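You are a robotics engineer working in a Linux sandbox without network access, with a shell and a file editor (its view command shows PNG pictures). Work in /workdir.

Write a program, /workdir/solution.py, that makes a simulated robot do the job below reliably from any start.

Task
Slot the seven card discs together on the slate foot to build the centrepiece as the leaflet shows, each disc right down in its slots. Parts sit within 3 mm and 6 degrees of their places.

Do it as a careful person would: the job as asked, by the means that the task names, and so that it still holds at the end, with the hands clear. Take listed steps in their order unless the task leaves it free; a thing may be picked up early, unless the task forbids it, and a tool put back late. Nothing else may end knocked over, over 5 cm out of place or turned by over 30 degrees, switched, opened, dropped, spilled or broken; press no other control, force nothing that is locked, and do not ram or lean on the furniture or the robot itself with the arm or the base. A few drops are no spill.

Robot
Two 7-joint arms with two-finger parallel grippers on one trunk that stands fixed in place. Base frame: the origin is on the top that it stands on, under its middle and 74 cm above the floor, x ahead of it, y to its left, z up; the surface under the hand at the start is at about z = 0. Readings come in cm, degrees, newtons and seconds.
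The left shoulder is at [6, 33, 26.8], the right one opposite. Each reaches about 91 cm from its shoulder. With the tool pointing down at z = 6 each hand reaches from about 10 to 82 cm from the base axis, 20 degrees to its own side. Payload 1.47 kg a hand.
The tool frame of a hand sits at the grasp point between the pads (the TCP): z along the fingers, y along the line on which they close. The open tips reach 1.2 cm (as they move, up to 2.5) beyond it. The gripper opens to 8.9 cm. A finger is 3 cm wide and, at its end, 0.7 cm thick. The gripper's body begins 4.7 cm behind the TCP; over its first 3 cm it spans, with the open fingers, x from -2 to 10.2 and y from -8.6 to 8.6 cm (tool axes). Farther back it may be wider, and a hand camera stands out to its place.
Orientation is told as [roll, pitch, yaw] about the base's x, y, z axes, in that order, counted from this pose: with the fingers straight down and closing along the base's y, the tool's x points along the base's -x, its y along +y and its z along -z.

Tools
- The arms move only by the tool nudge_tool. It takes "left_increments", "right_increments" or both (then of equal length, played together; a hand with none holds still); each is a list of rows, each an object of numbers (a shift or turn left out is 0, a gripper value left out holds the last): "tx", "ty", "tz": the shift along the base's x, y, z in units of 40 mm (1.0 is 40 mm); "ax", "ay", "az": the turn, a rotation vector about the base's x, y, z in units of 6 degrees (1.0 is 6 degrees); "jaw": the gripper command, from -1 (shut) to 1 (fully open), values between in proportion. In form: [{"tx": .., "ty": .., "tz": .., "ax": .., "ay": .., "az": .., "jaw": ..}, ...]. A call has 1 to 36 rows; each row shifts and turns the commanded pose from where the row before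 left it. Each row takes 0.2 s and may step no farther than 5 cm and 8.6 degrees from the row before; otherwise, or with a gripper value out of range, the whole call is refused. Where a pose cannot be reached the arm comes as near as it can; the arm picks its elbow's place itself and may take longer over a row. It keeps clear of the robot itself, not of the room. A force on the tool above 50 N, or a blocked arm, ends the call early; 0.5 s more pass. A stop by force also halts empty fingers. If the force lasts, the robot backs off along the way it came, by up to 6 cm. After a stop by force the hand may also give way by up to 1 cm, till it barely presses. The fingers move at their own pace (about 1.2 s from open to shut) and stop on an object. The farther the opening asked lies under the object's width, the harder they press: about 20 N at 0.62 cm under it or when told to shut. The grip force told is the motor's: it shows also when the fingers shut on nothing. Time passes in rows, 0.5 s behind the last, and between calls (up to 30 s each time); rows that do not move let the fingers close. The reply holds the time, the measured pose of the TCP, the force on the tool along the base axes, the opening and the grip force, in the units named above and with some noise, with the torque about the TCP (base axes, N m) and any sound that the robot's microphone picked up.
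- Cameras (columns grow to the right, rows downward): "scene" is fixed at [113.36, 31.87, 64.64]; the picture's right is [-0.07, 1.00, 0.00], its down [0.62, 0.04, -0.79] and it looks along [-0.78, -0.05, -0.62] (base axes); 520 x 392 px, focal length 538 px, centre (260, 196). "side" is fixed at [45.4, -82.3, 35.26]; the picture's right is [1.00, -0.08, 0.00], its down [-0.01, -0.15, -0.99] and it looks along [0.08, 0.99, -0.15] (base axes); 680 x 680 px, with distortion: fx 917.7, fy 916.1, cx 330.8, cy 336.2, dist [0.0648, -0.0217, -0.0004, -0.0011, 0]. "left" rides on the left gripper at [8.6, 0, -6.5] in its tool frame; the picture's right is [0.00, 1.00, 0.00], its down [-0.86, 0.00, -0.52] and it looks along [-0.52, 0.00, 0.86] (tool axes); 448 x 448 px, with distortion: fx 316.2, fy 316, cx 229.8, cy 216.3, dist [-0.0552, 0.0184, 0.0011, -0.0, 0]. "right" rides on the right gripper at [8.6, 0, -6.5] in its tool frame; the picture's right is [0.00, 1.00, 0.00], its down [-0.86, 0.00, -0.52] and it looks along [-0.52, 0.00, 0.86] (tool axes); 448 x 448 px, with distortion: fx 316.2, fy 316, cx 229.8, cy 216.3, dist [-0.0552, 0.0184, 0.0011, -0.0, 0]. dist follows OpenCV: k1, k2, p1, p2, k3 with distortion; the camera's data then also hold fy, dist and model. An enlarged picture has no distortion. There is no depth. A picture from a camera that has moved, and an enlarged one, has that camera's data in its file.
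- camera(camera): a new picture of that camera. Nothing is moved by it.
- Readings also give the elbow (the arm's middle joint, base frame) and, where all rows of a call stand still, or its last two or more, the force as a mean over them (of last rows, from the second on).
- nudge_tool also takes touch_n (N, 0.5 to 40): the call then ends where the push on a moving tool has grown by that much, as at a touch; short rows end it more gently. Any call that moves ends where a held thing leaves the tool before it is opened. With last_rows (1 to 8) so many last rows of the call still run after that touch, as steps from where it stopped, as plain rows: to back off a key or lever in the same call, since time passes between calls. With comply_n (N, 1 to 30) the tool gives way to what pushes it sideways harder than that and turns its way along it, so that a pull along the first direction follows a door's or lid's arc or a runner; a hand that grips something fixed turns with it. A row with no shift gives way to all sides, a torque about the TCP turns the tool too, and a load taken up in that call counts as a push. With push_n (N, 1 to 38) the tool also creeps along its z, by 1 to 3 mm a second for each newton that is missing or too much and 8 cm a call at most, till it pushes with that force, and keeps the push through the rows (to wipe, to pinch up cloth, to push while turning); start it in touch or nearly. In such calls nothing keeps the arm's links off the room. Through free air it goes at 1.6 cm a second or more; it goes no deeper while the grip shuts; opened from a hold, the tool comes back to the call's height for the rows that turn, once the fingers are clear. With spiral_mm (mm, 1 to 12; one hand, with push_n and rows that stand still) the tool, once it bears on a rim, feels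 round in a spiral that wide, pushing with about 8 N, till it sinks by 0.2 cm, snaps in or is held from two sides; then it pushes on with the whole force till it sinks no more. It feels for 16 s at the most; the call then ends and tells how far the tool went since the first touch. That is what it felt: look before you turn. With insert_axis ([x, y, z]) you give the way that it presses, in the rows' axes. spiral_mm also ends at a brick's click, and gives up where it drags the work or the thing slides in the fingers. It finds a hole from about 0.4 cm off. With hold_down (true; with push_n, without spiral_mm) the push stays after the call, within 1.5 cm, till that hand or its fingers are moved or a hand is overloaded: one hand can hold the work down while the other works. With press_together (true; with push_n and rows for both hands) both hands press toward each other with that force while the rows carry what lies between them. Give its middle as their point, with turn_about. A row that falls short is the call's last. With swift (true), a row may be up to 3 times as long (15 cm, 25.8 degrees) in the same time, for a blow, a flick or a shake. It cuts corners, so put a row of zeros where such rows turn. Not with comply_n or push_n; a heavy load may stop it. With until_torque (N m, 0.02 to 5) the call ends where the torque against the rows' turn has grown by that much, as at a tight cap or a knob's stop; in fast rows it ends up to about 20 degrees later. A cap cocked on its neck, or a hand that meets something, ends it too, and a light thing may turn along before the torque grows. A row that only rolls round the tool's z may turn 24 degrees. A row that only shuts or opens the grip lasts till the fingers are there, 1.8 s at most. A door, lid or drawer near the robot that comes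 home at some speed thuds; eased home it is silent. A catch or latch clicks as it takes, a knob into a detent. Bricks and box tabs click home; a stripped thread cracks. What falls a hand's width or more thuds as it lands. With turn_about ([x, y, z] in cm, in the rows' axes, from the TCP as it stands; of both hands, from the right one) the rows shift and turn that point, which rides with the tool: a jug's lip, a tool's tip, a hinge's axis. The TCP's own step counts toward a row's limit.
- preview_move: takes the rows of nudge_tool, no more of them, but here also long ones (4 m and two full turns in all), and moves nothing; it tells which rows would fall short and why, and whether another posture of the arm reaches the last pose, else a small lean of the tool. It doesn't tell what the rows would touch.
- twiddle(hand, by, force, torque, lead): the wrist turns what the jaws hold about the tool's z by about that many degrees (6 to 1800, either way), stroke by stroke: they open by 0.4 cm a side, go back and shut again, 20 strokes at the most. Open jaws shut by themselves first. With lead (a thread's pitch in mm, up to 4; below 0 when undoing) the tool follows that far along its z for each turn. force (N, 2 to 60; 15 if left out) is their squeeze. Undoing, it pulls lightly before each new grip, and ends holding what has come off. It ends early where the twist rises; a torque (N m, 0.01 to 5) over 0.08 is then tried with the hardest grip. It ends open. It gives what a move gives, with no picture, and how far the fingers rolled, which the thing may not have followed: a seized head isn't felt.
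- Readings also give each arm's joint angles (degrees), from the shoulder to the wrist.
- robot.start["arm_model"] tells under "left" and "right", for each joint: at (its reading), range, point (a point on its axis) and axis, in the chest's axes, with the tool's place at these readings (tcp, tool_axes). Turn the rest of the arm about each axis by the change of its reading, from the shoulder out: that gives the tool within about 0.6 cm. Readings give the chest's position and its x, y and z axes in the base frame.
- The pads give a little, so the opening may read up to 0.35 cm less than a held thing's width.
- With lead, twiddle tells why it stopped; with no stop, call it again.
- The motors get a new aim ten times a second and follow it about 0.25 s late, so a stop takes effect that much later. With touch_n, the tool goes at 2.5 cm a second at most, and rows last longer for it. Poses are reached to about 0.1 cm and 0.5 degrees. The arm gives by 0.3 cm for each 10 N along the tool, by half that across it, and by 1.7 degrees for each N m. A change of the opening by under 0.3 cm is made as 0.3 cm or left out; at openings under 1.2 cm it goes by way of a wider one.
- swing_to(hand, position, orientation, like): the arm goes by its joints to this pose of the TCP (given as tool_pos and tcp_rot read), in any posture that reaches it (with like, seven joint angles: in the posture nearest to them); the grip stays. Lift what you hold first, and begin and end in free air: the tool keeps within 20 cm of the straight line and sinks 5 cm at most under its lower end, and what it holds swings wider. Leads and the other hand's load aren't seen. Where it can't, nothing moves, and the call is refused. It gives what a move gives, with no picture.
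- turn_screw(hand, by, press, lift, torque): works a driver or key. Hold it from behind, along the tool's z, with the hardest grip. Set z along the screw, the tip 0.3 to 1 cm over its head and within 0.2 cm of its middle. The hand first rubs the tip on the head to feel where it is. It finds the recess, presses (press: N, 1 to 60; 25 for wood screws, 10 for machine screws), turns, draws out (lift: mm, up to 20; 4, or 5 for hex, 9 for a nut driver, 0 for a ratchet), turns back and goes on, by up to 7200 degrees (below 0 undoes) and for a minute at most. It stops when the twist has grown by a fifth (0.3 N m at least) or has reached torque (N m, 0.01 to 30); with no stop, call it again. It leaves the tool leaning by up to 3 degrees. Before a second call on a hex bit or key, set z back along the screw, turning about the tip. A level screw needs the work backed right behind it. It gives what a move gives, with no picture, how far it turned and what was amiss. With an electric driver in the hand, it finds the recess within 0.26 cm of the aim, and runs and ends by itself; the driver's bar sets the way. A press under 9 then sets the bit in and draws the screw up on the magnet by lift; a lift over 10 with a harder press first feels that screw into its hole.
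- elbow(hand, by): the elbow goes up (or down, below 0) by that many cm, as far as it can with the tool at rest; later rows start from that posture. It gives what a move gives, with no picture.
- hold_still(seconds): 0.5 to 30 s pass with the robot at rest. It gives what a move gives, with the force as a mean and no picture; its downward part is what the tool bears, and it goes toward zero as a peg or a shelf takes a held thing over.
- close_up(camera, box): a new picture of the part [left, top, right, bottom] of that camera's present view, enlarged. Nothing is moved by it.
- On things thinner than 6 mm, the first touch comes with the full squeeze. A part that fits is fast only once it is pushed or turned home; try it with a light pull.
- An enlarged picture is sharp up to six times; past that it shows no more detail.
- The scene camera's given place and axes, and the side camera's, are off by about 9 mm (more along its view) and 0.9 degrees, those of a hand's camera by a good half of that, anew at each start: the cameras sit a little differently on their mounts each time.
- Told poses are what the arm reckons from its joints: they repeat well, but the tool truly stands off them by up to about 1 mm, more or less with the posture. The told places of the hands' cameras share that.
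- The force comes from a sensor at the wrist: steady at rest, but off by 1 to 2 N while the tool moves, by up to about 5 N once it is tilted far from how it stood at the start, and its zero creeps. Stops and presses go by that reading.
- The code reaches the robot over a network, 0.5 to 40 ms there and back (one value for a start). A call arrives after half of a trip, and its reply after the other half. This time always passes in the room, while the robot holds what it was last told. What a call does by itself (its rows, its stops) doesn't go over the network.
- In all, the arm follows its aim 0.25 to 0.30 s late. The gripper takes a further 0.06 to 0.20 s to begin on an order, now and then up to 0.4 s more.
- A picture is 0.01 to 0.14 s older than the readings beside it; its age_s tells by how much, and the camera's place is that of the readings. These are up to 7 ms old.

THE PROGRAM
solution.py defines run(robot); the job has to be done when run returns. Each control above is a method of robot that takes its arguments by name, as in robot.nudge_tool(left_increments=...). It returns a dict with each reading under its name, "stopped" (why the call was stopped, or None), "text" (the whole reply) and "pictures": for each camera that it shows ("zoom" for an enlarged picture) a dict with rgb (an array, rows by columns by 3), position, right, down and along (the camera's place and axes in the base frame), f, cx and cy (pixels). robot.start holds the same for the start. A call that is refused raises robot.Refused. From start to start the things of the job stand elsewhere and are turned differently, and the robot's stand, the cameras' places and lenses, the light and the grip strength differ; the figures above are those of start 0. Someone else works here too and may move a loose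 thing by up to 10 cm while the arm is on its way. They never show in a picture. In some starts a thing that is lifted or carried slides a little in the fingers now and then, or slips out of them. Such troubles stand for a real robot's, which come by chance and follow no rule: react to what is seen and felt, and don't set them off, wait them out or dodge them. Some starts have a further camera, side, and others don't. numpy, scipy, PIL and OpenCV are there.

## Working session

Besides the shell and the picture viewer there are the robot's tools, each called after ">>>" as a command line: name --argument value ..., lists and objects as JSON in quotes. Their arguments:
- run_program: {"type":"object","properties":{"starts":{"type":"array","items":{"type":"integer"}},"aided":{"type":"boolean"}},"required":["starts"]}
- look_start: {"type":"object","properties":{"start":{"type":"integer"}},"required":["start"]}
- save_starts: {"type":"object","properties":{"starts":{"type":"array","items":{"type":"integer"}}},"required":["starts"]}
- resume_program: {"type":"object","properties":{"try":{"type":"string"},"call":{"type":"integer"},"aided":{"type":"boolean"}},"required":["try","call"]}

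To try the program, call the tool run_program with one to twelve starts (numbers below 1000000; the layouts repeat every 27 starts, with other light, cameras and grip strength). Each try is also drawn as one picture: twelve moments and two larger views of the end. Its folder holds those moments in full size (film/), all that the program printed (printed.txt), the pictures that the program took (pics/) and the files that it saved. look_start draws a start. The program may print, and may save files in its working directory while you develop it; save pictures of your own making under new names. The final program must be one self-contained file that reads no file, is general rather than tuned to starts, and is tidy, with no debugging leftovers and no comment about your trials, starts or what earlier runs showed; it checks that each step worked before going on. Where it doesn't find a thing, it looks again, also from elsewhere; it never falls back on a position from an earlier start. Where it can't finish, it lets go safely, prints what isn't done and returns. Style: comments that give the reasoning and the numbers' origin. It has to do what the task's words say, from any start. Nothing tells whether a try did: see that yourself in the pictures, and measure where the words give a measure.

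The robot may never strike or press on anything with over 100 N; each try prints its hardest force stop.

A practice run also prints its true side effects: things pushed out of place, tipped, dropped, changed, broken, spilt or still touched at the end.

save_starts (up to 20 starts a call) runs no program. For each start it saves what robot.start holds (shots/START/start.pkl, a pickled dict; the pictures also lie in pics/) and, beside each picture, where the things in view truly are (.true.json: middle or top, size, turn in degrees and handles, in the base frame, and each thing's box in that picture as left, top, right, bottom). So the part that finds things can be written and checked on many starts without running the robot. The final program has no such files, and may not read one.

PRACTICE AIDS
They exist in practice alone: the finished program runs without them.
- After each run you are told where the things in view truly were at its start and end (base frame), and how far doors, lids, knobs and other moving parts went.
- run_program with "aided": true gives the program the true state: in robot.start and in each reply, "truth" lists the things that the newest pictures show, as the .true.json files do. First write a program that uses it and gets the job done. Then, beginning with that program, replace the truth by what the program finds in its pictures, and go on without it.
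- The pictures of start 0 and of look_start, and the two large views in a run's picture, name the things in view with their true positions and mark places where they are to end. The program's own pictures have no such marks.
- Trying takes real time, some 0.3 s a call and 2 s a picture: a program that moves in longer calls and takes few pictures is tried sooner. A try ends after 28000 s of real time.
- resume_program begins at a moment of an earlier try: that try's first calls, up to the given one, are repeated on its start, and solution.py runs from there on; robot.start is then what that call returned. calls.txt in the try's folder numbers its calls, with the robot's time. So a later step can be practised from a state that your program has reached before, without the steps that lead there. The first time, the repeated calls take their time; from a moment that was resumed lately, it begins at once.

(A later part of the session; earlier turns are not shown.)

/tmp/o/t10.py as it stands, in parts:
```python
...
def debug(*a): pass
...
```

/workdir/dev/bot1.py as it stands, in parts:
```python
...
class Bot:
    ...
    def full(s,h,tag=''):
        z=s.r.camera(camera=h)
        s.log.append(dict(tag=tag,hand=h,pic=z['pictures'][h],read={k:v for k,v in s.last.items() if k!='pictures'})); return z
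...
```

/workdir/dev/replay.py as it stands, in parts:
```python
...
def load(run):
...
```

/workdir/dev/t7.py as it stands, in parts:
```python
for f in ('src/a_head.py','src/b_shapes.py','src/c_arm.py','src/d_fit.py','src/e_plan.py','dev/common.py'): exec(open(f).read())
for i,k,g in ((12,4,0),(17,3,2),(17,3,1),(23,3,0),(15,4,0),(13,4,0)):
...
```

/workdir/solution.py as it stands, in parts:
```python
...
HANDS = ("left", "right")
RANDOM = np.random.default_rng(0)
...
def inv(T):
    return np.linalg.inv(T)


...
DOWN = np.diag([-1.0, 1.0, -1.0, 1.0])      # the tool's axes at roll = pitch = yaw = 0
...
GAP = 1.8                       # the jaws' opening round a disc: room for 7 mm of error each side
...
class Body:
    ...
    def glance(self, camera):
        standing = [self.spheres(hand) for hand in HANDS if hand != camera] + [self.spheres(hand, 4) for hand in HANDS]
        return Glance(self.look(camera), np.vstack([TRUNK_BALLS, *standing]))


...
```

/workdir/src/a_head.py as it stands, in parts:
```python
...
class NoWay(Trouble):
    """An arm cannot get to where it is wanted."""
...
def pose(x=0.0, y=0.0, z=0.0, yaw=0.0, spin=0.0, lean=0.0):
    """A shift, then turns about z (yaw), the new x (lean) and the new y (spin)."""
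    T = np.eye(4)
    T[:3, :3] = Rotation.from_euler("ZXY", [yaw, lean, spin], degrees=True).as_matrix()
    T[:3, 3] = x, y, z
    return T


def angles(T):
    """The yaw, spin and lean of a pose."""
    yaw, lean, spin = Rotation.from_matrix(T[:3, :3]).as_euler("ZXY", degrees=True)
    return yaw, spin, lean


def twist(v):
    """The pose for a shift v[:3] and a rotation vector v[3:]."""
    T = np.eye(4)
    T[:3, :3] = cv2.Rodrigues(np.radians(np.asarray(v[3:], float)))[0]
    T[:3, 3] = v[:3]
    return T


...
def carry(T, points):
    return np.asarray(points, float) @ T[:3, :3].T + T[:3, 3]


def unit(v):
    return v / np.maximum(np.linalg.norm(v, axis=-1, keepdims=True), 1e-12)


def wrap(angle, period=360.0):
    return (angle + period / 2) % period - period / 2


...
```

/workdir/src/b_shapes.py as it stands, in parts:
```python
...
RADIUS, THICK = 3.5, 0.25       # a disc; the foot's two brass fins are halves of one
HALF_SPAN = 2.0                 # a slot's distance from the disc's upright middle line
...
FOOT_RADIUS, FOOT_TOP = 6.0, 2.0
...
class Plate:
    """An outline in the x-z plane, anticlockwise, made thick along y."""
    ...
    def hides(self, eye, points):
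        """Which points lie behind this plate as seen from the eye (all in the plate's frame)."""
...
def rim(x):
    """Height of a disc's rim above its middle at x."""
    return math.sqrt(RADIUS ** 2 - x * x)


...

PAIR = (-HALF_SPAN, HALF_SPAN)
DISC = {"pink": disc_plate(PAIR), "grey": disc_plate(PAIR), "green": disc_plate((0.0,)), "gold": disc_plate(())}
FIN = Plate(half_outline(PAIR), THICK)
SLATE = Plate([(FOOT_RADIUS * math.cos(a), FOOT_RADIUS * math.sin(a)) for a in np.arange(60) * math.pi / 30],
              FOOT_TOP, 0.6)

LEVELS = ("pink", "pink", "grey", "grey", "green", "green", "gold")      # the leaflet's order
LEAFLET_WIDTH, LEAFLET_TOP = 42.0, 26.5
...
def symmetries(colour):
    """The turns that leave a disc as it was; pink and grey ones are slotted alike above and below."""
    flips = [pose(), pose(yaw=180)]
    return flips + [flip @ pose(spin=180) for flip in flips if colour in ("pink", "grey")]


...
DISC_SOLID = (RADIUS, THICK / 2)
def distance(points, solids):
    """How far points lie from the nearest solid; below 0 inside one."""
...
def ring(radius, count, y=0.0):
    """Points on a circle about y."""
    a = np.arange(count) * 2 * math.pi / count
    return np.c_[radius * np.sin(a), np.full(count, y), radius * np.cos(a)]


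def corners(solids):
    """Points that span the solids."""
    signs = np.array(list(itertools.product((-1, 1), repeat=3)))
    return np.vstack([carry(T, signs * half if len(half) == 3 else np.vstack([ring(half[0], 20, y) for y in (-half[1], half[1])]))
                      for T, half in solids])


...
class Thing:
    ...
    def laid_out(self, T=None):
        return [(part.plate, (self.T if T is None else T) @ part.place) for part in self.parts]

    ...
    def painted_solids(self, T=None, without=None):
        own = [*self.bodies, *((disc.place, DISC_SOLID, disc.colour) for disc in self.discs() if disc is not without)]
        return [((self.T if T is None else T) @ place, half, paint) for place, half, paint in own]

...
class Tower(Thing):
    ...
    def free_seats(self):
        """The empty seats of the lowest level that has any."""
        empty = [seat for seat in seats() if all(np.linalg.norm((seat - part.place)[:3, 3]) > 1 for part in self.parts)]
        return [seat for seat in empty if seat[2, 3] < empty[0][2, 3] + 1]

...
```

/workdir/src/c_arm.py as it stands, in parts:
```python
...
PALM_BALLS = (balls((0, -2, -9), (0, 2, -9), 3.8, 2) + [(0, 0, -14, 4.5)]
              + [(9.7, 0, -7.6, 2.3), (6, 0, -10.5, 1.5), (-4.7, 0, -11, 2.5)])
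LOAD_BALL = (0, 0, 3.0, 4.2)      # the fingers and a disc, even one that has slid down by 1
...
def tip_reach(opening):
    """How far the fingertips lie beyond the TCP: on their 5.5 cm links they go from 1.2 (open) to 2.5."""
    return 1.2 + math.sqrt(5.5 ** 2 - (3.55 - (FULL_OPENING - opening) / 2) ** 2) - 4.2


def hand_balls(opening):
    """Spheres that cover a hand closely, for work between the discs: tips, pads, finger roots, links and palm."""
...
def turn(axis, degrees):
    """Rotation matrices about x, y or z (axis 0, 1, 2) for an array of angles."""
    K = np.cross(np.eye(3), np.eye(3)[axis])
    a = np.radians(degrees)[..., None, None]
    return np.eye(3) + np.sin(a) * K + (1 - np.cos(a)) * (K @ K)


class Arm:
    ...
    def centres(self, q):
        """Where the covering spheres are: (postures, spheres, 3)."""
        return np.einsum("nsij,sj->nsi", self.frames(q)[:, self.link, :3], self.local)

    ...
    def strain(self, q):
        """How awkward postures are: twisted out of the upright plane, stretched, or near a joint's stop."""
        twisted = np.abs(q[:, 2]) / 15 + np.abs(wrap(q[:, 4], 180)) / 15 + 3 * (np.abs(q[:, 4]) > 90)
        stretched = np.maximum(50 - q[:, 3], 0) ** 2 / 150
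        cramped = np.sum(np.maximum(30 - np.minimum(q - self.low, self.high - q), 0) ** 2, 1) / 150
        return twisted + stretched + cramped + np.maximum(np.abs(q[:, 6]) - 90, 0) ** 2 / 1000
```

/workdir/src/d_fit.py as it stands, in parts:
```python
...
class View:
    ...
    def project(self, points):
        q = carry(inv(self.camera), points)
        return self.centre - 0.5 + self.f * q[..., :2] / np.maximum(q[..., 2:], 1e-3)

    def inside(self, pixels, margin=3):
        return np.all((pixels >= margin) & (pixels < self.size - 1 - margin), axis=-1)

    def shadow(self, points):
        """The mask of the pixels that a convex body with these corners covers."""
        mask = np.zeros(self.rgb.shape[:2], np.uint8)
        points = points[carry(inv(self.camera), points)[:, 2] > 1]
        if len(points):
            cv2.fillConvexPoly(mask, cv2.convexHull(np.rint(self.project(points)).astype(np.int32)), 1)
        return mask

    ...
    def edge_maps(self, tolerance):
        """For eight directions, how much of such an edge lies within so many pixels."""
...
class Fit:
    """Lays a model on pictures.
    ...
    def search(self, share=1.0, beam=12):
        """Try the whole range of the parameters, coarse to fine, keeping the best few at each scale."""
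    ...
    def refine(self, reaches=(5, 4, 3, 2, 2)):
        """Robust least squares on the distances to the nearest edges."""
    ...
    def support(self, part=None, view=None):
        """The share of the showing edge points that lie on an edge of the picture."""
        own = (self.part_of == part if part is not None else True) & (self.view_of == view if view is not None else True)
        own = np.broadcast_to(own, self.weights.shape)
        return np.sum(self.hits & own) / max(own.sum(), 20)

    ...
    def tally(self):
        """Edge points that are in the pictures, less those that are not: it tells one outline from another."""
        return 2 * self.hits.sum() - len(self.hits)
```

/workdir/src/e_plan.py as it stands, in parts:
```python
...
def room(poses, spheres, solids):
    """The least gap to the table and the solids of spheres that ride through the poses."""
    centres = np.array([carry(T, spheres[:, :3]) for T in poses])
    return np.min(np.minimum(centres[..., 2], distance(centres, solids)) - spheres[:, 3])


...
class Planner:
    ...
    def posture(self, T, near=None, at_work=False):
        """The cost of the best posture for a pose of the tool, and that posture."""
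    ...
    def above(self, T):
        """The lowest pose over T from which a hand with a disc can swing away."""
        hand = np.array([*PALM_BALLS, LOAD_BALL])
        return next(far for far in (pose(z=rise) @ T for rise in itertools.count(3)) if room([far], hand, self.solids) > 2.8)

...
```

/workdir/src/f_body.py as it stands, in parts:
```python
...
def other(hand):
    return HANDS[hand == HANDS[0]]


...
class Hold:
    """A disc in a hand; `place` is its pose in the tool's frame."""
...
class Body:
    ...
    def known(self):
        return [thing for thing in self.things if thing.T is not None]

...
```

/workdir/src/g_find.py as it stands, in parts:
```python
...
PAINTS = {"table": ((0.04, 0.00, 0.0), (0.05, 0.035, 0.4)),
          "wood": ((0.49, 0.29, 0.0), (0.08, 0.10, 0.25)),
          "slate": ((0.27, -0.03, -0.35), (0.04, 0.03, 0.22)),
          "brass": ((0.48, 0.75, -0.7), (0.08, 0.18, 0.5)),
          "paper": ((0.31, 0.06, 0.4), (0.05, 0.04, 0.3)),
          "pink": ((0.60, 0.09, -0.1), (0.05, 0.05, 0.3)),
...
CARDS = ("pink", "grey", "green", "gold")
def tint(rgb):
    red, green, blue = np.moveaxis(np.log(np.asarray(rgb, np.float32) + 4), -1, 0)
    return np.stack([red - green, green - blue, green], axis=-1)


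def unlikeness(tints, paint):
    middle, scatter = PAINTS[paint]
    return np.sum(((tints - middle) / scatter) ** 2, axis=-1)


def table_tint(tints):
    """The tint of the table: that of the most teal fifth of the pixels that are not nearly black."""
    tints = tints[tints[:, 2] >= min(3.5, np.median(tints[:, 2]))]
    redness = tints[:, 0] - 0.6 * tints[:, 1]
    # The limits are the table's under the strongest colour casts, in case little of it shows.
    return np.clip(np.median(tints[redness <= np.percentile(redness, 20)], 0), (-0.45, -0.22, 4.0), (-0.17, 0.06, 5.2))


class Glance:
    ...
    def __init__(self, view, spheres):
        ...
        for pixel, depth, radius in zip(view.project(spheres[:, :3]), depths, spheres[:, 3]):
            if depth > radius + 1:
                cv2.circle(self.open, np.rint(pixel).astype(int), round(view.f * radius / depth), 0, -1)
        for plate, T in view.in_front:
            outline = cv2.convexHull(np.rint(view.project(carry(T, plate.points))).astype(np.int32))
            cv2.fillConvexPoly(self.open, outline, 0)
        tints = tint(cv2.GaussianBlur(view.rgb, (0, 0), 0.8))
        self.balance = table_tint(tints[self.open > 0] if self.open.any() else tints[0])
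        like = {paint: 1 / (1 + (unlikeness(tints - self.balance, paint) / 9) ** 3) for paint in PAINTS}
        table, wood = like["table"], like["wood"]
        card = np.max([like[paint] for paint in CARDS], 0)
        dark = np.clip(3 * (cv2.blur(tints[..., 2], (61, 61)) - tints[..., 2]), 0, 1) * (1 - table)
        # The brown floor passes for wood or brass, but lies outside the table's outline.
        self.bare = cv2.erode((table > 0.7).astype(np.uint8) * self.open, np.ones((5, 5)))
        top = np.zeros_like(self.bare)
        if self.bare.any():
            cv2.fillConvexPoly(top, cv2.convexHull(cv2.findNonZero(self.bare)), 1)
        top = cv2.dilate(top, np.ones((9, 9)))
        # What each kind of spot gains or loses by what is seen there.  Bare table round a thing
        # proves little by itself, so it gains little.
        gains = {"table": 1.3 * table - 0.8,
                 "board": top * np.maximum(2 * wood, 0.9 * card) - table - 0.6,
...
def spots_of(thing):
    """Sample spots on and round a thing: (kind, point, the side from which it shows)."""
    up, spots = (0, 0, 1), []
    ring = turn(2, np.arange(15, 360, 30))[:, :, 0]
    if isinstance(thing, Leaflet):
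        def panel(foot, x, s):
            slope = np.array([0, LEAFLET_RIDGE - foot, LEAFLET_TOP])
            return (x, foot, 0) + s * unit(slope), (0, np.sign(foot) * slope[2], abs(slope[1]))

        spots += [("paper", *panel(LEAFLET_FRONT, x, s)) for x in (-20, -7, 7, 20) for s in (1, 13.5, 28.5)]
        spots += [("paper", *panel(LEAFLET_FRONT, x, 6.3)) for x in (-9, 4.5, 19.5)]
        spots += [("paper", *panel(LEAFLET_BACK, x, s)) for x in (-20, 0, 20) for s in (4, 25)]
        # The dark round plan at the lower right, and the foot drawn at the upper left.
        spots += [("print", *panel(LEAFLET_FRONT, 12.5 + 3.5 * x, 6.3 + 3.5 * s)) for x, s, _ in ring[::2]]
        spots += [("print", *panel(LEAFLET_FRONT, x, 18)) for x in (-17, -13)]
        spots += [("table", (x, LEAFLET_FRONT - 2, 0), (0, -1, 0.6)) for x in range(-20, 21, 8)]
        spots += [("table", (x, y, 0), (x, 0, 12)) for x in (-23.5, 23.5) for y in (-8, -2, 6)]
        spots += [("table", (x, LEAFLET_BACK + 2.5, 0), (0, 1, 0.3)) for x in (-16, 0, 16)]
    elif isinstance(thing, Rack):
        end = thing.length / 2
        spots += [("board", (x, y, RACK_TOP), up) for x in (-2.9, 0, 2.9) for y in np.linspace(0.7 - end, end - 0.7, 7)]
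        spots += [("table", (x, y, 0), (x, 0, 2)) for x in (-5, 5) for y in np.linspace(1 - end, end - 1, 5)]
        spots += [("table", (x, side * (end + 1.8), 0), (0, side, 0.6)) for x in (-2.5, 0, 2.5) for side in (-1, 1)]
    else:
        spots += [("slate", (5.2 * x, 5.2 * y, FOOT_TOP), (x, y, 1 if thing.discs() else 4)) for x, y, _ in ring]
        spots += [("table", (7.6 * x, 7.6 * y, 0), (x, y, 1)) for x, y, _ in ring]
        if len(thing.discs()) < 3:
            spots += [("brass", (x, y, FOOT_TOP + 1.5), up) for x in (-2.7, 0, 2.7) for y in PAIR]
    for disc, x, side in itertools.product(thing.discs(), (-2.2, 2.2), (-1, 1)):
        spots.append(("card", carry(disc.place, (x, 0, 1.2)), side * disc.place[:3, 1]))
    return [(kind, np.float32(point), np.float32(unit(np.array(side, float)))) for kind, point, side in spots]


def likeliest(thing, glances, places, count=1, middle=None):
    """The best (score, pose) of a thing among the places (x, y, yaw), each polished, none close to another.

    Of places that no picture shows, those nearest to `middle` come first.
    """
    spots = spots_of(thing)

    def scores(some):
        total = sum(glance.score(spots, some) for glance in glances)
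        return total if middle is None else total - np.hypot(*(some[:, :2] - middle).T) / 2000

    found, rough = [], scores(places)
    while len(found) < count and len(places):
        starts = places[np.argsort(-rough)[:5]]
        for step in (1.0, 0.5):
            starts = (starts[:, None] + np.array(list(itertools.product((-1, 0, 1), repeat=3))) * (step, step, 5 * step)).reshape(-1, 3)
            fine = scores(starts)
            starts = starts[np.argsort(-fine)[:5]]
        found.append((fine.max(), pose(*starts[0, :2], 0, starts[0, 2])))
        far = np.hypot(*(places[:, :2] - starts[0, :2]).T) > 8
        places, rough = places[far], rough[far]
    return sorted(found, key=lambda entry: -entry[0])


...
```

```bash
cd /workdir; python3 - <<'E'
p='src/b_shapes.py'; s=open(p).read()
s=s.replace('''PAIR = (-HALF_SPAN''','''def round_plate(radius, thick, spacing):
    a = np.linspace(0, 2 * math.pi, round(2 * math.pi * radius / spacing), endpoint=False)
    return Plate(radius * np.c_[np.cos(a), np.sin(a)], thick, spacing)


PAIR = (-HALF_SPAN''')
a=s.index("SLATE = Plate"); b=s.index("LEVELS =")
s=s[:a]+'''BLANK = round_plate(RADIUS, THICK, 0.14)        # a disc without slots, for when its spin is not known
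SLATE = round_plate(FOOT_RADIUS, FOOT_TOP, 0.6)

'''+s[b:]
open(p,'w').write(s)

p='src/g_find.py'; s=open(p).read()
a=s.index("def table_tint"); b=s.index("        like = {paint")
s=s[:a]+'''def table_tint(view):
    """The tint of the table: that of the most teal fifth of the open pixels that are not nearly black."""
    tints = tint(cv2.GaussianBlur(view.rgb, (0, 0), 0.8))[view.open >= view.open.max()]
    tints = tints[tints[:, 2] >= min(3.5, np.median(tints[:, 2]))]
    redness = tints[:, 0] - 0.6 * tints[:, 1]
    # The limits are the table's under the strongest colour casts, in case little of it shows.
    return np.clip(np.median(tints[redness <= np.percentile(redness, 20)], 0), (-0.45, -0.22, 4.0), (-0.17, 0.06, 5.2))


def balanced(view):
    return tint(cv2.GaussianBlur(view.rgb, (0, 0), 0.8)) - view.balance


class Glance:
    """A whole picture, sorted by material."""

    def __init__(self, view):
        self.view, tints = view, balanced(view)
'''+s[b:]
s=s.replace("unlikeness(tints - self.balance, paint)","unlikeness(tints, paint)").replace("* self.open","* view.open")
s=s.replace('''def likeliest(thing, glances, places, count=1, middle=None):
    """The best (score, pose) of a thing among the places (x, y, yaw), each polished, none close to another.

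    Of places that no picture shows, those nearest to `middle` come first.
    """''','''def doubt(places, refuted):
    """How often a close look near each place has been in vain."""
    return sum(np.linalg.norm(places[:, :2] - T[:2, 3], axis=1) < 4 for T in refuted)


def likeliest(thing, glances, places, count=1, middle=None, refuted=()):
    """The best (score, pose) of a thing among the places (x, y, yaw), each polished, none close to another.

    Of places that no picture shows, those nearest to `middle` come first.
    """''')
s=s.replace("total = sum(glance.score(spots, some) for glance in glances)","total = sum(glance.score(spots, some) for glance in glances) - doubt(some, refuted) / 2")
s=s.replace("    ring = turn(2, np.arange(15, 360, 30))[:, :, 0]","    circle = turn(2, np.arange(15, 360, 30))[:, :, 0]").replace("in ring[::2]]","in circle[::2]]").replace("in ring]","in circle]")
s+='''

class Trace:
    """Where a picture shows a card's colour that the known things do not account for: 1 if so, -1 if not."""

    def __init__(self, view, colour, things):
        self.view, tints = view, balanced(view)
        unlike = {paint: unlikeness(tints, paint) for paint in PAINTS}
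        # The floor beside the table is as brown as the racks, and the leaflet has discs printed on it.
        unlike["paper"] = unlike[colour]
        rival, covered = np.minimum(np.minimum(unlike["table"], unlike["wood"]), 36), np.zeros(view.open.shape, bool)
        for T, half, paint in (solid for thing in things for solid in thing.painted_solids()):
            mask = view.shadow(corners([(T, np.add(half, 0.2))])) > 0
            rival, covered = np.where(mask, np.minimum(rival, unlike[paint]), rival), covered | mask
        gain = np.tanh((rival - unlike[colour]) / 6)
        # Where a known thing shows, the disc may still lie behind it.
        self.gain = np.where(covered, np.maximum(gain, -0.1), gain) * view.open

    def guesses(self, count):
        """Middles and normals of discs that would cover some of the coloured pixels: flat ones, and others."""
        weights = np.maximum(cv2.blur(self.gain, (7, 7)), 1e-2).ravel() ** 3
        rows, columns = np.unravel_index(RANDOM.choice(weights.size, count, p=weights / weights.sum()), self.gain.shape)
        rays = np.c_[(np.c_[columns, rows] - self.view.centre) / self.view.f, np.ones(count)] @ self.view.camera[:3, :3].T
        flat, eye = RANDOM.random(count) < 0.3, self.view.camera[:3, 3]
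        heights = np.where(flat, THICK / 2, RANDOM.exponential(5, count))
        middles = eye + rays * ((heights - eye[2]) / np.minimum(rays[:, 2], -0.1))[:, None]
        return np.c_[middles, np.where(flat[:, None], (0, 0, 1), unit(RANDOM.normal(size=(count, 3))))]

    def score(self, points, middles, normals):
        """The gain over each disc's face, by the area that it takes up against a disc that lies flat below."""
        columns, rows = np.moveaxis(np.clip(self.view.project(points) + 0.5, 0, self.view.size - 1).astype(int), -1, 0)
        eye = self.view.camera[:3, 3]
        facing = np.abs(np.sum(unit(eye - middles) * normals, 1)) + THICK / RADIUS
        return self.gain[rows, columns].mean(1) * facing * (eye[2] / np.maximum(eye[2] - middles[:, 2], 8)) ** 2


def likeliest_disc(traces, solids, refuted=()):
    """The (score, pose but for its spin) of the disc that best explains the traces, by breeding guesses."""
    face = np.vstack([ring(radius, count) for radius, count in ((1.3, 5), (2.4, 10), (3.2, 15))])

    def axes(normals):
        level = unit(np.cross(normals, (1e-3, 2e-3, 1)))
        return np.stack([level, normals, np.cross(level, normals)], axis=-1)

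    def scores(guesses):
        middles, normals = guesses[:, :3], unit(guesses[:, 3:])
        offsets = np.einsum("nij,pj->npi", axes(normals), face)
        seen = sum(trace.score(middles[:, None] + offsets, middles, normals) for trace in traces)
        # It has to rest on something, without being sunk into it.
        body = middles[:, None] + offsets * RADIUS / 3.2
        gap = np.minimum(body[..., 2], distance(body, solids)).min(1)
        return seen * 0.5 ** doubt(middles, refuted) - 0.1 * len(traces) * np.maximum(np.abs(gap) - 0.4, 0)

    guesses = np.vstack([trace.guesses(2400 // len(traces)) for trace in traces])
    for size in np.geomspace(1.2, 0.1, 10):
        best = guesses[np.argsort(-scores(guesses))[:40]]
        steps = RANDOM.normal(size=(20, 40, 6)) * size * (1, 1, 0.6, 0.2, 0.2, 0.2)
        guesses = np.vstack([best, *(best + steps)])
    fine = scores(guesses)
    best, T = guesses[np.argmax(fine)], np.eye(4)
    T[:3] = np.c_[axes(unit(best[3:])), best[:3]]
    return fine.max(), T
'''
open(p,'w').write(s)
E
git init -q 2>/dev/null; rm -rf .git; rm src/h_job.py
cat > src/h_measure.py <<'E'


# ---------------------------------------------------------------- measuring things

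def viewpoint(target, yaw, height, back=0.0, aside=0.0):
    """An upright tool pose over a target, drawn back to its camera's side."""
    return pose(*target, yaw) @ pose(-back, aside, height) @ DOWN


def around(T, margin):
    """Points round the disc at T."""
    return corners([(T, np.add(DISC_SOLID, margin))])


def locate(thing, T, views, spread, others=()):
    """Fit a thing's place on the table (x, y, z, yaw) to pictures, from T on; returns it and the fit."""
    T = pose(z=-T[2, 3]) @ T
    fit = Fit(views, lambda x: thing.laid_out(T @ pose(*x)), spread, others).search().search(0.25).refine()
    debug("locate " + thing.name, fit, T @ pose(*fit.x))  #D
    return T @ pose(*fit.x), fit


def free_fit(plate, T, views, spread, others=(), reaches=(7, 5, 4, 3, 2, 2), search=False):
    """Fit one plate, free in all six ways; returns its pose and the fit."""
    fit = Fit(views, lambda x: [(plate, T @ twist(x))], spread, others)
    if search:
        fit.search().search(0.25)
    return T @ twist(fit.refine(reaches).x), fit


def loose_fit(plate, T, views, others=()):
    """Fit a disc whose pose is known roughly and whose spin not at all: first its rim, then its slots."""
    T, _ = free_fit(BLANK, T, views, (0.7, 0.7, 0.7, 10, 0.01, 10), others, search=True)
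    spins, score = np.arange(360), np.zeros(360)
    turns = T[:3, :3] @ turn(1, spins)
    for view in views:
        side = np.sign(carry(inv(T), view.camera[:3, 3])[1])
        slots = (np.hypot(*plate.points[:, ::2].T) < RADIUS - 0.15) & (plate.points[:, 1] * side > 0.99 * plate.half)
        pixels, ahead = (view.project(T[:3, 3] + np.einsum("sij,pj->spi", turns, points[slots]))
                         for points in (plate.points, plate.points + 0.01 * plate.directions))
        direction = np.rint(np.arctan2(*np.moveaxis(ahead - pixels, -1, 0)) * -8 / math.pi).astype(int) % 8
        at = np.clip(pixels + 0.5, 0, view.size - 1).astype(int)
        score += (view.edge_maps(2.5)[direction, at[..., 1], at[..., 0]] * view.open[at[..., 1], at[..., 0]]).sum(1)
    fits = []
    for _ in range(4):
        spin = np.argmax(score)
        score[np.abs(wrap(spins - spin)) < 10] = -1
        fits.append(free_fit(plate, T @ pose(spin=spin), views, (0.2, 0.2, 0.2, 2, 2, 2), others))
    print("   spins", [(round(angles(inv(T) @ found)[1]), int(fit.tally())) for found, fit in fits])  #D
    return max(fits, key=lambda found: found[1].tally())


def misfits(view, T, others):
    """How badly the disc at T fits each kind of card, by its tint and by its slots; None if it hardly shows."""
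    eye = view.camera[:3, 3]
    facing = unit(carry(inv(T), eye))[1]
    # Spots on its upper part that miss the slots and the gold disc's heart.
    points = carry(T, [(x, np.sign(facing) * THICK / 2, z) for x in np.linspace(-2.8, 2.8, 15) for z in np.linspace(-1, 2, 7)
                       if 1.7 < math.hypot(x, z) < 3.0 and (z < 1.5 or abs(x) < 1.5)])
    points = points[view.inside(view.project(points))]
    for plate, where in others + view.in_front:
        points = points[~plate.hides(carry(inv(where), eye), carry(inv(where), points))]
    if len(points) < 8 or abs(facing) < 0.15:
        return None
    columns, rows = np.rint(view.project(points)).astype(int).T
    seen = np.median(balanced(view)[rows, columns], 0)
    tallies = {colour: free_fit(DISC[colour], T, [view], (0.2, 0.1, 0.1, 0.5, 3, 1), others)[1].tally() for colour in CARDS}
    print("   card", seen, [round(float(unlikeness(seen, c))) for c in CARDS], [int(tallies[c]) for c in CARDS])  #D
    return {colour: unlikeness(seen, colour) - tallies[colour] / 2 for colour in CARDS}


def in_fingers(view, hold, tool):
    """The hold as the hand's own picture shows it, or as it was if the disc cannot be made out.

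    A disc that is held by its faces shows edge-on, as a strip of rim.  The strip's sides tell where
    its plane is.  Its weight may have slid it down in that plane, which makes the strip longer.
    """
    plate, T = hold.disc.plate, tool @ hold.place
    if hold.by_rim:
        T, fit = loose_fit(plate, T, [view])
        debug("by rim", fit, inv(tool) @ T)  #D
        return Hold(hold.hand, hold.disc, inv(tool) @ T) if fit.support() > 0.6 else hold
    T = T @ pose(y=Fit([view], lambda x: [(plate, T @ pose(y=x[0]))], [0.15]).search().x[0])
    down = T[2, 1] * T[:3, 1] - (0, 0, 1)

    def slid(drop):
        found, fit = free_fit(plate, pose(*drop * down) @ T, [view], (0.08, 0.05, 0.1, 0.3, 0.3, 0.3), (), (6, 4, 3, 2))
        hits = fit.weights * np.exp(-(fit.offsets / 1.3) ** 2)
        end = (fit.pixels[:, 1] < fit.pixels[:, 1].min(initial=np.inf) + 1.5) & (np.abs(fit.normals[:, 1]) > 0.9)
        return 2 * np.minimum(hits, 0.5).sum() / max(len(hits), 20) + 0.5 * hits[end].sum() / max(end.sum(), 1), found

    _, found = max((slid(drop) for drop in np.arange(-0.6, 2.9, 0.2)), key=lambda entry: entry[0])
    found, fit = free_fit(plate, found, [view], (0.2, 0.05, 0.4, 0.5, 0.5, 0.5), (), (3, 2, 2, 2))
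    place = inv(tool) @ found
    debug("in fingers", fit, place @ DOWN)  #D
    if fit.support() < 0.55:
        return hold
    # The strip tells the place in the plane to about 0.2, so a smaller change is not believed.
    slide = (place - hold.place)[::2, 3] if np.hypot(*(place - hold.place)[::2, 3]) > 0.3 else (0, 0)
    x, z = hold.place[::2, 3] + slide
    return Hold(hold.hand, hold.disc, pose(x, place[1, 3], z, spin=hold.spin()))
E
cat > src/i_holds.py <<'E'


# ---------------------------------------------------------------- ways to hold a disc

REACH = 2.7             # from the TCP to a held disc's middle: the tips, 2.4 on, then stay above the discs below
DEPTH = 0.8             # how far the tips go past a disc's plane to take it by its rim, unless they touch first
STANDOFF = 4.5          # this far back the tips are still 1.2 off the rim
HANDOVER = 50           # what passing a disc to the other hand costs, against awkward postures
SPINS = [pose(spin=spin) @ pose(yaw=flip) for spin in range(0, 360, 15) for flip in (0, 180)]
# Shallower holds leave room for things nearby, or for the other hand.
BY_FACES = [(0, pose(z=REACH)), (6, pose(z=REACH + 0.8)), (12, pose(z=REACH + 1.6))]
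BY_RIM = [(10 + abs(lean) / 3 + 10 * (DEPTH - depth), pose(z=tip_reach(2 * RADIUS) - depth, spin=lean) @ pose(lean=90))
          for depth, lean in itertools.product((DEPTH, 0.45), range(-45, 46, 15))]
# A disc that lies flat is pinched with the tips resting beside it; they feel their way down from just above it.
LYING = [(15, pose(z=tip_reach(2 * RADIUS) + 0.15, lean=90))]


def tilt(tool):
    """How far the fingers are from pointing straight down."""
    return math.degrees(math.acos(np.clip(-tool[2, 2], -1, 1)))


def levelled(T):
    """A disc's pose, laid exactly flat if the pictures cannot tell it from that."""
    axis = np.cross(T[:3, 1], (0, 0, np.sign(T[2, 1])))
    if T[2, 1] ** 2 < 0.5 or np.linalg.norm(axis) > math.sin(math.radians(4)):
        return T
    return pose(*T[:3, 3]) @ twist(np.r_[0, 0, 0, np.degrees(axis)]) @ pose(*-T[:3, 3]) @ T


def grips(T):
    """The (penalty, place) of all holds on the disc at T that come from above."""
    for (penalty, place), spin in itertools.product(BY_FACES + BY_RIM + LYING * (abs(T[2, 1]) > 0.9999), SPINS):
        leaning = tilt(T @ inv(place @ spin))
        if leaning < 62:
            yield penalty + leaning / 3, place @ spin


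class Routes:
    """What it takes to get a disc from a hold into a free seat, directly or by way of the other hand."""

    def __init__(self, body, tower):
        self.body, self.tower = body, tower
        self.planners = {hand: body.planner(hand, alone=True) for hand in HANDS}
        self.seatings, self.offerings, self.costs = {}, {}, {}

    def seating(self, hold):
        """The best (cost, stroke, seat, turn of the disc into itself) that needs no other hand."""
        found = [(np.inf, None, None, None)]
        for seat, same in itertools.product(self.tower.free_seats(), symmetries(hold.disc.colour)):
            work = self.tower.T @ seat @ inv(hold.place @ same)
            # Leaning by more, the fingers would come down on the discs below.
            if tilt(work) < 36 and not hold.by_rim:
                planner = self.planners[hold.hand]
                stroke = planner.stroke(work, GAP, planner.solids)
                found.append((stroke.cost + tilt(work) / 3, stroke, seat, same))
        return min(found, key=lambda entry: entry[0])

    def direct(self, hand, disc, spin):
        """The cost of seating from a hold by the faces, reckoned once for each 15 degrees of spin."""
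        key = hand, round(spin / 15) * 15 % 360
        if key not in self.seatings:
            self.seatings[key] = self.seating(Hold(hand, disc, pose(z=REACH, spin=key[1])))[0]
        return self.seatings[key]

    def offers(self, hold):
        """The (penalty, hold) with which the other hand can take the disc over, the two hands keeping apart."""
        middle, normal = hold.place[:3, 3], hold.place[:3, 1] * (1 if hold.place[1:3, 1].sum() > 0 else -1)
        key = *np.rint(middle * 5), *np.rint(normal * 20)
        if key not in self.offerings:
            plane = pose(*middle)
            plane[:3, :3] = Rotation.align_vectors([normal], [(0, 1, 0)])[0].as_matrix()
            giver, taker = hand_balls(hold.opening), hand_balls(GAP)
            # The robot wants 2 between its palms; the fingers need only miss each other.
            margins = np.where(np.add.outer(giver[:, 3], taker[:, 3]) > 2.5, 2.0, 0.2) + np.add.outer(giver[:, 3], taker[:, 3])
            self.offerings[key] = []
            for spin in SPINS:
                for penalty, place in BY_FACES:
                    tool = plane @ inv(place @ spin)
                    if np.all(cdist(giver[:, :3], carry(tool, taker[:, :3])) > margins):
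                        self.offerings[key].append((penalty, inv(tool)))
                        break
        return [(penalty, Hold(other(hold.hand), hold.disc, to_taker @ hold.place)) for penalty, to_taker in self.offerings[key]]

    def cost(self, hold, handovers=2):
        key = hold.hand, handovers, *np.rint(hold.place[:3, 1:] * (10, 10, 2)).ravel()
        if key not in self.costs:
            cost = np.inf if hold.by_rim else self.direct(hold.hand, hold.disc, hold.spin())
            if handovers and cost > HANDOVER:
                cost = min([cost] + [HANDOVER + more + self.cost(then, handovers - 1) for more, then in self.offers(hold)])
            self.costs[key] = cost
        return self.costs[key]

    def meeting(self, load):
        """Where a disc can best change hands: the taker's hold, and each arm's postures there and drawn back."""
        offers = [(penalty + self.cost(hold, 1), hold) for penalty, hold in self.offers(load)]
        least = min((value for value, _ in offers), default=np.inf)
        offers = [offer for offer in offers if offer[0] < least + 20]
        hands, arms = (load.hand, other(load.hand)), self.body.arms
        # Between the things and the columns there is surely table to fall on.
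        anchors = [thing.T[:2, 3] for thing in self.body.known() if isinstance(thing, (Tower, Rack))]
        anchors += [arm.shoulder[:2] for arm in arms.values()]
        across = unit(arms[hands[1]].shoulder - arms[hands[0]].shoulder)
        rough = []
        for R in Rotation.random(5000 * bool(offers) + 1, RANDOM).as_matrix()[1:]:
            value, hold = offers[RANDOM.integers(len(offers))]
            T = pose(*RANDOM.dirichlet(np.full(len(anchors), 0.7)) @ anchors, RANDOM.uniform(16, 36))
            T[:3, :3] = R
            tools = [T @ inv(each.place) for each in (load, hold)]
            if max(map(tilt, tools)) < 95 and (tools[0] - tools[1])[:3, 2] @ across > 0.5 and abs(T[1, 3]) < 20:
                value += T[2, 3] / 4
                for hand, tool in zip(hands, tools):
                    value += arms[hand].strain(arms[hand].postures(tool)).min(initial=np.inf) if value < np.inf else 0
                cramped = min(room([tool], np.array([*PALM_BALLS, LOAD_BALL]), self.planners[load.hand].solids) for tool in tools) < 3
                rough.append((value + 1000 * cramped, hold, tools))
        found = [(np.inf, None, None)]
        for value, hold, tools in sorted(rough, key=lambda entry: entry[0])[:60]:
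            postures = []
            for hand, tool in zip(hands, tools):
                cost, there = self.planners[hand].posture(tool)
                more, back = self.planners[hand].posture(tool @ pose(z=-12), there) if cost < np.inf else (np.inf, None)
                value, postures = value + cost + more, postures + [(there, back)]
            if value < np.inf:
                a, b = (arms[hand] for hand in hands)
                gaps = cdist(a.centres(postures[0][0])[0], b.centres(postures[1][0])[0]) - np.add.outer(a.radii, b.radii)
                gap = gaps[np.minimum.outer(a.link, b.link) < 7].min()
                found.append((value + max(6 - gap, 0) ** 2 if gap > 2.5 else np.inf, hold, postures))
        value, hold, postures = min(found, key=lambda entry: entry[0])
        print("   meeting", round(value, 1), len(offers), round(least, 1), len(rough), sum(f[0] < np.inf for f in found))  #D
        if value == np.inf:
            raise NoWay("the hands find no place to pass the disc on")
        return hold, postures
E
```

```text
(no output)
```

>>> run_program --starts '[1,3,7]' --aided true

```text
start 1: the program ran to its end; ended at 50 s after 26 calls; force stops 1, the hardest at 58 N; side effects: none; picture: runs/018_start1/film.png
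truly, at the start (base frame, cm): slate foot middle [20.8, -27.2, 2.8], turned -69.0 degrees; slotted disc middle [1.1, -18.0, 4.2], turned -50.0 degrees; slotted disc middle [35.8, -31.1, 4.2], turned -26.0 degrees; slotted disc middle [5.3, -14.5, 4.2], turned -50.0 degrees; slotted disc middle [31.0, -41.0, 4.2], turned -26.0 degrees; slotted disc middle [-3.1, -21.6, 4.2], turned -50.0 degrees; slotted disc middle [33.4, -36.1, 4.2], turned -26.0 degrees; slotted disc middle [9.5, -10.9, 4.2], turned -50.0 degrees; leaflet middle [43.9, -9.0, 13.3], turned -34.0 degrees; disc rack middle [33.5, -36.1, 0.8], turned -26.0 degrees; window handle middle [34.3, -90.0, 28.7], turned to 0.0 degrees (shut 0.0, open 90.0)
truly, at the end (base frame, cm): slate foot middle [20.8, -27.2, 2.8], turned -69.0 degrees; slotted disc middle [1.1, -18.0, 4.2], turned -50.0 degrees; slotted disc middle [35.8, -31.1, 4.2], turned -26.0 degrees; slotted disc middle [5.3, -14.5, 4.2], turned -50.0 degrees; slotted disc middle [31.0, -41.0, 4.2], turned -26.0 degrees; slotted disc middle [-3.1, -21.6, 4.2], turned -50.0 degrees; slotted disc middle [33.4, -36.1, 4.2], turned -26.0 degrees; slotted disc middle [9.5, -10.9, 4.2], turned -50.0 degrees; leaflet middle [43.9, -9.0, 13.3], turned -34.0 degrees; disc rack middle [33.5, -36.1, 0.8], turned -26.0 degrees
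truly, parts that move: window handle turns from 0 (shut) to 90 (open) degrees: 0 at the start, 0 to 0 on the way, 0 at the end
Setback: the left arm was stopped on its way: stopped (left hand): the force on the tool passed its limit at 58 N (the readings are from after the stop); the commanded pose is now the measured one
DEV at call 21 45.0
Traceback (most recent call last):
  File "solution.py", line 2103, in run
    _run(rec)
    ~~~~^^^^^
  File "solution.py", line 2043, in run
    Job(robot).build()
    ~~~~~~~~~~~~~~~~^^
  File "solution.py", line 2032, in build
    while self.step():
          ~~~~~~~~~^^
  File "solution.py", line 2013, in step
    self.fetch()
    ~~~~~~~~~~^^
  File "solution.py", line 1806, in fetch
    thing, hold, stroke = self.choose(routes)
                          ~~~~~~~~~~~^^^^^^^^
  File "solution.py", line 1778, in choose
    for (penalty, place), hand in itertools.product(grips(T), HANDS):
                                  ~~~~~~~~~~~~~~~~~^^^^^^^^^^^^^^^^^
  File "solution.py", line 1414, in grips
    for (penalty, place), spin in itertools.product(BY_FACES + BY_RIM + LYING * (abs(T[2, 1]) > 0.9999), SPINS):
                                                                        ~~~~~~^~~~~~~~~~~~~~~~~~~~~~~~~
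TypeError: can't multiply sequence by non-int of type 'numpy.bool'

calls 26 cpu 13

start 3: the program ran to its end; ended at 32 s after 20 calls; force stops 0; side effects: none; picture: runs/018_start3/film.png
truly, at the start (base frame, cm): slate foot middle [45.7, 20.3, 2.8], turned 30.0 degrees; slotted disc middle [29.8, 9.4, 4.2], turned 65.0 degrees; slotted disc middle [61.6, 34.2, 4.2], turned 27.0 degrees; slotted disc middle [24.8, 11.7, 4.2], turned 65.0 degrees; slotted disc middle [66.5, 24.4, 4.2], turned 27.0 degrees; slotted disc middle [34.8, 7.0, 4.2], turned 65.0 degrees; slotted disc middle [64.0, 29.3, 4.2], turned 27.0 degrees; slotted disc middle [19.9, 14.0, 4.2], turned 65.0 degrees; leaflet middle [34.6, 47.2, 13.3], turned 46.0 degrees; disc rack middle [27.4, 10.6, 0.8], turned 65.0 degrees; disc rack middle [64.1, 29.4, 0.8], turned 27.0 degrees
truly, at the end (base frame, cm): slate foot middle [45.7, 20.3, 2.8], turned 30.0 degrees; slotted disc middle [29.8, 9.4, 4.2], turned 65.0 degrees; slotted disc middle [61.6, 34.2, 4.2], turned 27.0 degrees; slotted disc middle [24.8, 11.7, 4.2], turned 65.0 degrees; slotted disc middle [66.5, 24.4, 4.2], turned 27.0 degrees; slotted disc middle [34.8, 7.0, 4.2], turned 65.0 degrees; slotted disc middle [64.0, 29.3, 4.2], turned 27.0 degrees; slotted disc middle [19.9, 14.0, 4.2], turned 65.0 degrees; disc rack middle [64.1, 29.4, 0.8], turned 27.0 degrees
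Traceback (most recent call last):
  File "solution.py", line 2103, in run
    _run(rec)
    ~~~~^^^^^
  File "solution.py", line 2043, in run
    Job(robot).build()
    ~~~~~~~~~~~~~~~~^^
  File "solution.py", line 2032, in build
    while self.step():
          ~~~~~~~~~^^
  File "solution.py", line 2013, in step
    self.fetch()
    ~~~~~~~~~~^^
  File "solution.py", line 1806, in fetch
    thing, hold, stroke = self.choose(routes)
                          ~~~~~~~~~~~^^^^^^^^
  File "solution.py", line 1778, in choose
    for (penalty, place), hand in itertools.product(grips(T), HANDS):
                                  ~~~~~~~~~~~~~~~~~^^^^^^^^^^^^^^^^^
  File "solution.py", line 1414, in grips
    for (penalty, place), spin in itertools.product(BY_FACES + BY_RIM + LYING * (abs(T[2, 1]) > 0.9999), SPINS):
                                                                        ~~~~~~^~~~~~~~~~~~~~~~~~~~~~~~~
TypeError: can't multiply sequence by non-int of type 'numpy.bool'

calls 20 cpu 10

start 7: the program ran to its end; ended at 34 s after 18 calls; force stops 0; side effects: none; picture: runs/018_start7/film.png
truly, at the start (base frame, cm): slate foot middle [13.9, 1.9, 2.8], turned -74.0 degrees; slotted disc middle [23.1, 15.4, 4.2], turned -86.0 degrees; slotted disc middle [20.6, -16.3, 4.2], turned -84.0 degrees; slotted disc middle [28.6, 15.8, 4.2], turned -86.0 degrees; slotted disc middle [9.7, -17.5, 4.2], turned -84.0 degrees; slotted disc middle [17.7, 15.0, 4.2], turned -86.0 degrees; slotted disc middle [15.1, -16.9, 4.2], turned -84.0 degrees; slotted disc middle [34.1, 16.2, 4.2], turned -86.0 degrees; leaflet middle [51.7, 4.6, 13.3], turned -90.0 degrees; disc rack middle [25.9, 15.5, 0.8], turned -86.0 degrees; disc rack middle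 [15.2, -17.0, 0.8], turned -84.0 degrees
truly, at the end (base frame, cm): slate foot middle [13.9, 1.9, 2.8], turned -74.0 degrees; slotted disc middle [23.1, 15.4, 4.2], turned -86.0 degrees; slotted disc middle [20.6, -16.3, 4.2], turned -84.0 degrees; slotted disc middle [28.6, 15.8, 4.2], turned -86.0 degrees; slotted disc middle [9.7, -17.5, 4.2], turned -84.0 degrees; slotted disc middle [17.7, 15.0, 4.2], turned -86.0 degrees; slotted disc middle [15.1, -16.9, 4.2], turned -84.0 degrees; slotted disc middle [34.1, 16.2, 4.2], turned -86.0 degrees; leaflet middle [51.7, 4.6, 13.3], turned -90.0 degrees; disc rack middle [25.9, 15.5, 0.8], turned -86.0 degrees; disc rack middle [15.2, -17.0, 0.8], turned -84.0 degrees
Traceback (most recent call last):
  File "solution.py", line 2103, in run
    _run(rec)
    ~~~~^^^^^
  File "solution.py", line 2043, in run
    Job(robot).build()
    ~~~~~~~~~~~~~~~~^^
  File "solution.py", line 2032, in build
    while self.step():
          ~~~~~~~~~^^
  File "solution.py", line 2013, in step
    self.fetch()
    ~~~~~~~~~~^^
  File "solution.py", line 1806, in fetch
    thing, hold, stroke = self.choose(routes)
                          ~~~~~~~~~~~^^^^^^^^
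  File "solution.py", line 1778, in choose
    for (penalty, place), hand in itertools.product(grips(T), HANDS):
                                  ~~~~~~~~~~~~~~~~~^^^^^^^^^^^^^^^^^
  File "solution.py", line 1414, in grips
    for (penalty, place), spin in itertools.product(BY_FACES + BY_RIM + LYING * (abs(T[2, 1]) > 0.9999), SPINS):
                                                                        ~~~~~~^~~~~~~~~~~~~~~~~~~~~~~~~
TypeError: can't multiply sequence by non-int of type 'numpy.bool'

calls 18 cpu 10
```

```bash
cd /workdir; cat runs/018_start1/full.txt | head -40; cat > dev/calls.py <<'E'
"""python3 dev/calls.py RUN from to"""
import sys,pickle,glob,numpy as np
np.set_printoptions(precision=2,suppress=True,linewidth=200,legacy='1.25')
st,L=pickle.load(open(glob.glob(f'/workdir/runs/{sys.argv[1]}*')[0]+'/log.pkl','rb'))
a,b=int(sys.argv[2]),int(sys.argv[3])
for i,(n,k,r) in enumerate(L,1):
    if not a<=i<=b: continue
    if isinstance(r,str): print(i,n,'REFUSED',r[:200]); continue
    h=k.get('hand') or ('left' if 'left_increments' in k else 'right' if 'right_increments' in k else k.get('camera'))
    s=f"{i} {r.get('time')} {n} {h or ''} "
    if n=='swing_to': s+=f"-> {np.array(k['position'])} like {np.round(k['like'])} "
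    if n=='nudge_tool':
        rows=k[h+'_increments']; s+=f"d{np.array([4*sum(x.get(c,0) for x in rows) for c in ('tx','ty','tz')])} jaw{rows[0].get('jaw','')} "[:60]
    if h in('left','right') and h+'_tool_pos' in r: s+=f"at {r[h+'_tool_pos']} {r[h+'_tcp_rot']} w{r[h+'_gripper_width']} g{r[h+'_grip_force']} F{r[h+'_ft_force']} "
    if n=='swing_to': s+=str(np.round(r[h+'_joint angles']))
    print(s,(r.get('stopped') or '')[:90], r.get('heard') or '')
E
python3 dev/calls.py 018_start1 1 26
```

```text
find foot 0 0.31 0.04 [ 21.  -26.5] 105
   seen 1.13 [ 21. -26.] 108
[0] locate foot [ 21.37 -26.28  -0.78] [111.2   0.    0. ] support [0.94] 510 
   parts [0.94, 0.93]
find rack for 4 0 0.9 0.43 [  4.  -15.5] 132
   seen 0.64 [  2.5 -16. ] 130
[1] locate rack for 4 [  2.81 -16.16  -0.55] [129.4   0.    0. ] support [0.75] 1112 
   parts [0.44, 0.79, 0.76, 0.8, 0.86]
   card [0.4  0.65 0.15] [140, 99, 84, 1] [103, 103, 150, 183]
   card [0.34 0.12 0.15] [27, 1, 43, 36] [214, 214, 115, 161]
   card [ 0.64  0.11 -0.18] [1, 45, 153, 47] [220, 220, 100, 156]
   card [ 0.09  0.34 -0.04] [127, 43, 1, 45] [112, 112, 226, 195]
find rack for 3 0 0.57 0.37 [29.5 -6. ] 58
   seen 0.22 [31.5 -8. ] 63
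[2] locate rack for 3 [31.74 -8.79 -0.69] [56.9  0.   0. ] support [0.38] 850 
   parts [0.64, 0.32, 0.25, 0.41]
find rack for 3 1 0.53 0.52 [29. -1.] 150
   STOPPED 21 swing_to stopped (left hand): the force on the tool passed its limit at 58 N (the readings are from after the stop); the commanded pose is now the measured one
Setback: the left arm was stopped on its way: stopped (left hand): the force on the tool passed its limit at 58 N (the readings are from after the stop); the commanded pose is now the measured one
DEV at call 21 45.0
find rack for 3 0 0.22 0.11 [ 33.5 -35.5] 152
   seen 0.57 [ 33.5 -36. ] 155
[3] locate rack for 3 [ 33.04 -35.81  -0.48] [153.3   0.    0. ] support [0.72] 909 
   parts [0.29, 0.84, 0.82, 0.85]
   card [ 0.64  0.15 -0.37] [3, 47, 148, 43] [189, 189, 136, 158]
   card [ 0.2   0.39 -0.19] [100, 38, 12, 25] [102, 102, 200, 179]
   card [0.29 0.19 0.  ] [41, 5, 28, 31] [235, 235, 146, 186]
find leaflet 0 0.43 0.17 [44. -9.] -35
===== pink 49.5
Traceback (most recent call last):
  File "solution.py", line 2103, in run
    _run(rec)
    ~~~~^^^^^
  File "solution.py", line 2043, in run
    Job(robot).build()
    ~~~~~~~~~~~~~~~~^^
  File "solution.py", line 2032, in build
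    while self.step():
          ~~~~~~~~~^^
  File "solution.py", line 2013, in step
1 5.8 nudge_tool left d[ 0.    0.   12.45] jaw at [46.07, -4.5, 38.02] [0.0, 0.0, -0.1] w8.89 g0.2 F[0.0, 0.2, 0.1]   
2 7.5 nudge_tool left d[0 0 0] jaw-0.5955056179775281 at [46.05, -4.52, 38.03] [0.0, 0.0, -0.1] w1.8 g0.1 F[0.0, 0.2, 0.1]   
3 12.6 nudge_tool right d[ 0.    0.   11.22] jaw at [42.89, -47.57, 37.99] [0.1, 0.0, -0.1] w8.89 g0.0 F[-0.2, 0.1, -0.1]   
4 14.3 nudge_tool right d[0 0 0] jaw-0.5955056179775281 at [42.89, -47.58, 37.99] [0.1, 0.0, -0.1] w1.8 g0.2 F[-0.1, 0.0, -0.2]   
5 None camera scene   
6 19.0 swing_to right -> [ 41.04 -43.81  40.36] like [ 15. -20. -30. 105.   0.  95.   0.] at [41.1, -43.8, 40.32] [-10.0, -2.5, 166.9] w1.8 g0.1 F[0.4, -0.2, -0.2] [ 13. -20. -29. 105.   1.  95.  -1.]  
7 21.0 swing_to left -> [ 12.51 -18.01  38.  ] like [  48.   11.   40.   81.   -7.   90. -138.] at [12.67, -17.94, 37.98] [0.1, 0.2, -45.0] w1.8 g0.2 F[-0.2, -0.1, -0.2] [  49.   11.   39.   81.   -7.   90. -138.]  
8 22.0 hold_still    
9 None camera left   
10 None close_up left   
11 28.1 swing_to left -> [37.14 15.03 42.14] like [ 30. -20.   0. 105.   0.  95.   0.] at [37.12, 15.0, 42.13] [-0.2, 0.1, 150.0] w1.8 g0.1 F[0.1, -0.2, 0.0] [ 29. -20.   1. 105.   0.  95.  -0.]  
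12 30.6 swing_to right -> [12.85 -7.39 38.  ] like [ 57. -41.  11. 126.   7.  95.  24.] at [12.86, -7.41, 37.97] [-0.2, 0.2, -137.5] w1.8 g0.1 F[0.0, 0.0, -0.2] [ 56. -41.  11. 126.   8.  94.  22.]  
13 31.7 hold_still    
14 None camera right   
15 None close_up right   
16 36.7 swing_to left -> [ 39.62 -12.45  38.  ] like [54. 21. -0. 64.  0. 95. 21.] at [39.66, -12.39, 38.02] [0.0, -0.1, 147.5] w1.8 g0.0 F[0.4, -0.1, -0.1] [52. 21.  1. 64. -0. 95. 21.]  
17 37.7 hold_still    
18 None camera left   
19 None close_up left   
20 43.0 swing_to left -> [27.44  4.09 57.99] like [ 41.   1.  13.  53.  -0. 127.  21.] at [27.43, 4.06, 57.93] [-0.1, -0.3, 147.6] w1.8 g0.0 F[0.1, 0.2, -0.3] [ 51.   1.   3.  53.   0. 127.  21.]  
21 45.0 swing_to left -> [41.96 33.01 42.14] like [ -0. -20.   0. 105.   0.  95.   0.] at [41.81, 26.82, 45.0] [-3.6, 3.1, 168.8] w1.8 g0.0 F[-0.5, -0.5, -0.5] [  7. -20.   4. 101.  -2.  96.  -1.] stopped (left hand): the force on the tool passed its limit at 58 N (the readings are from 
22 None camera scene   
23 48.5 swing_to right -> [ 43.62 -29.05  38.  ] like [  8. -18.  -2. 111.  -1.  88. -26.] at [43.54, -29.0, 38.0] [0.1, -0.1, -147.2] w1.8 g0.0 F[-0.4, -0.1, -0.3] [  8. -19.  -2. 111.  -1.  88. -26.]  
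24 49.5 hold_still    
25 None camera right   
26 None close_up right   
```

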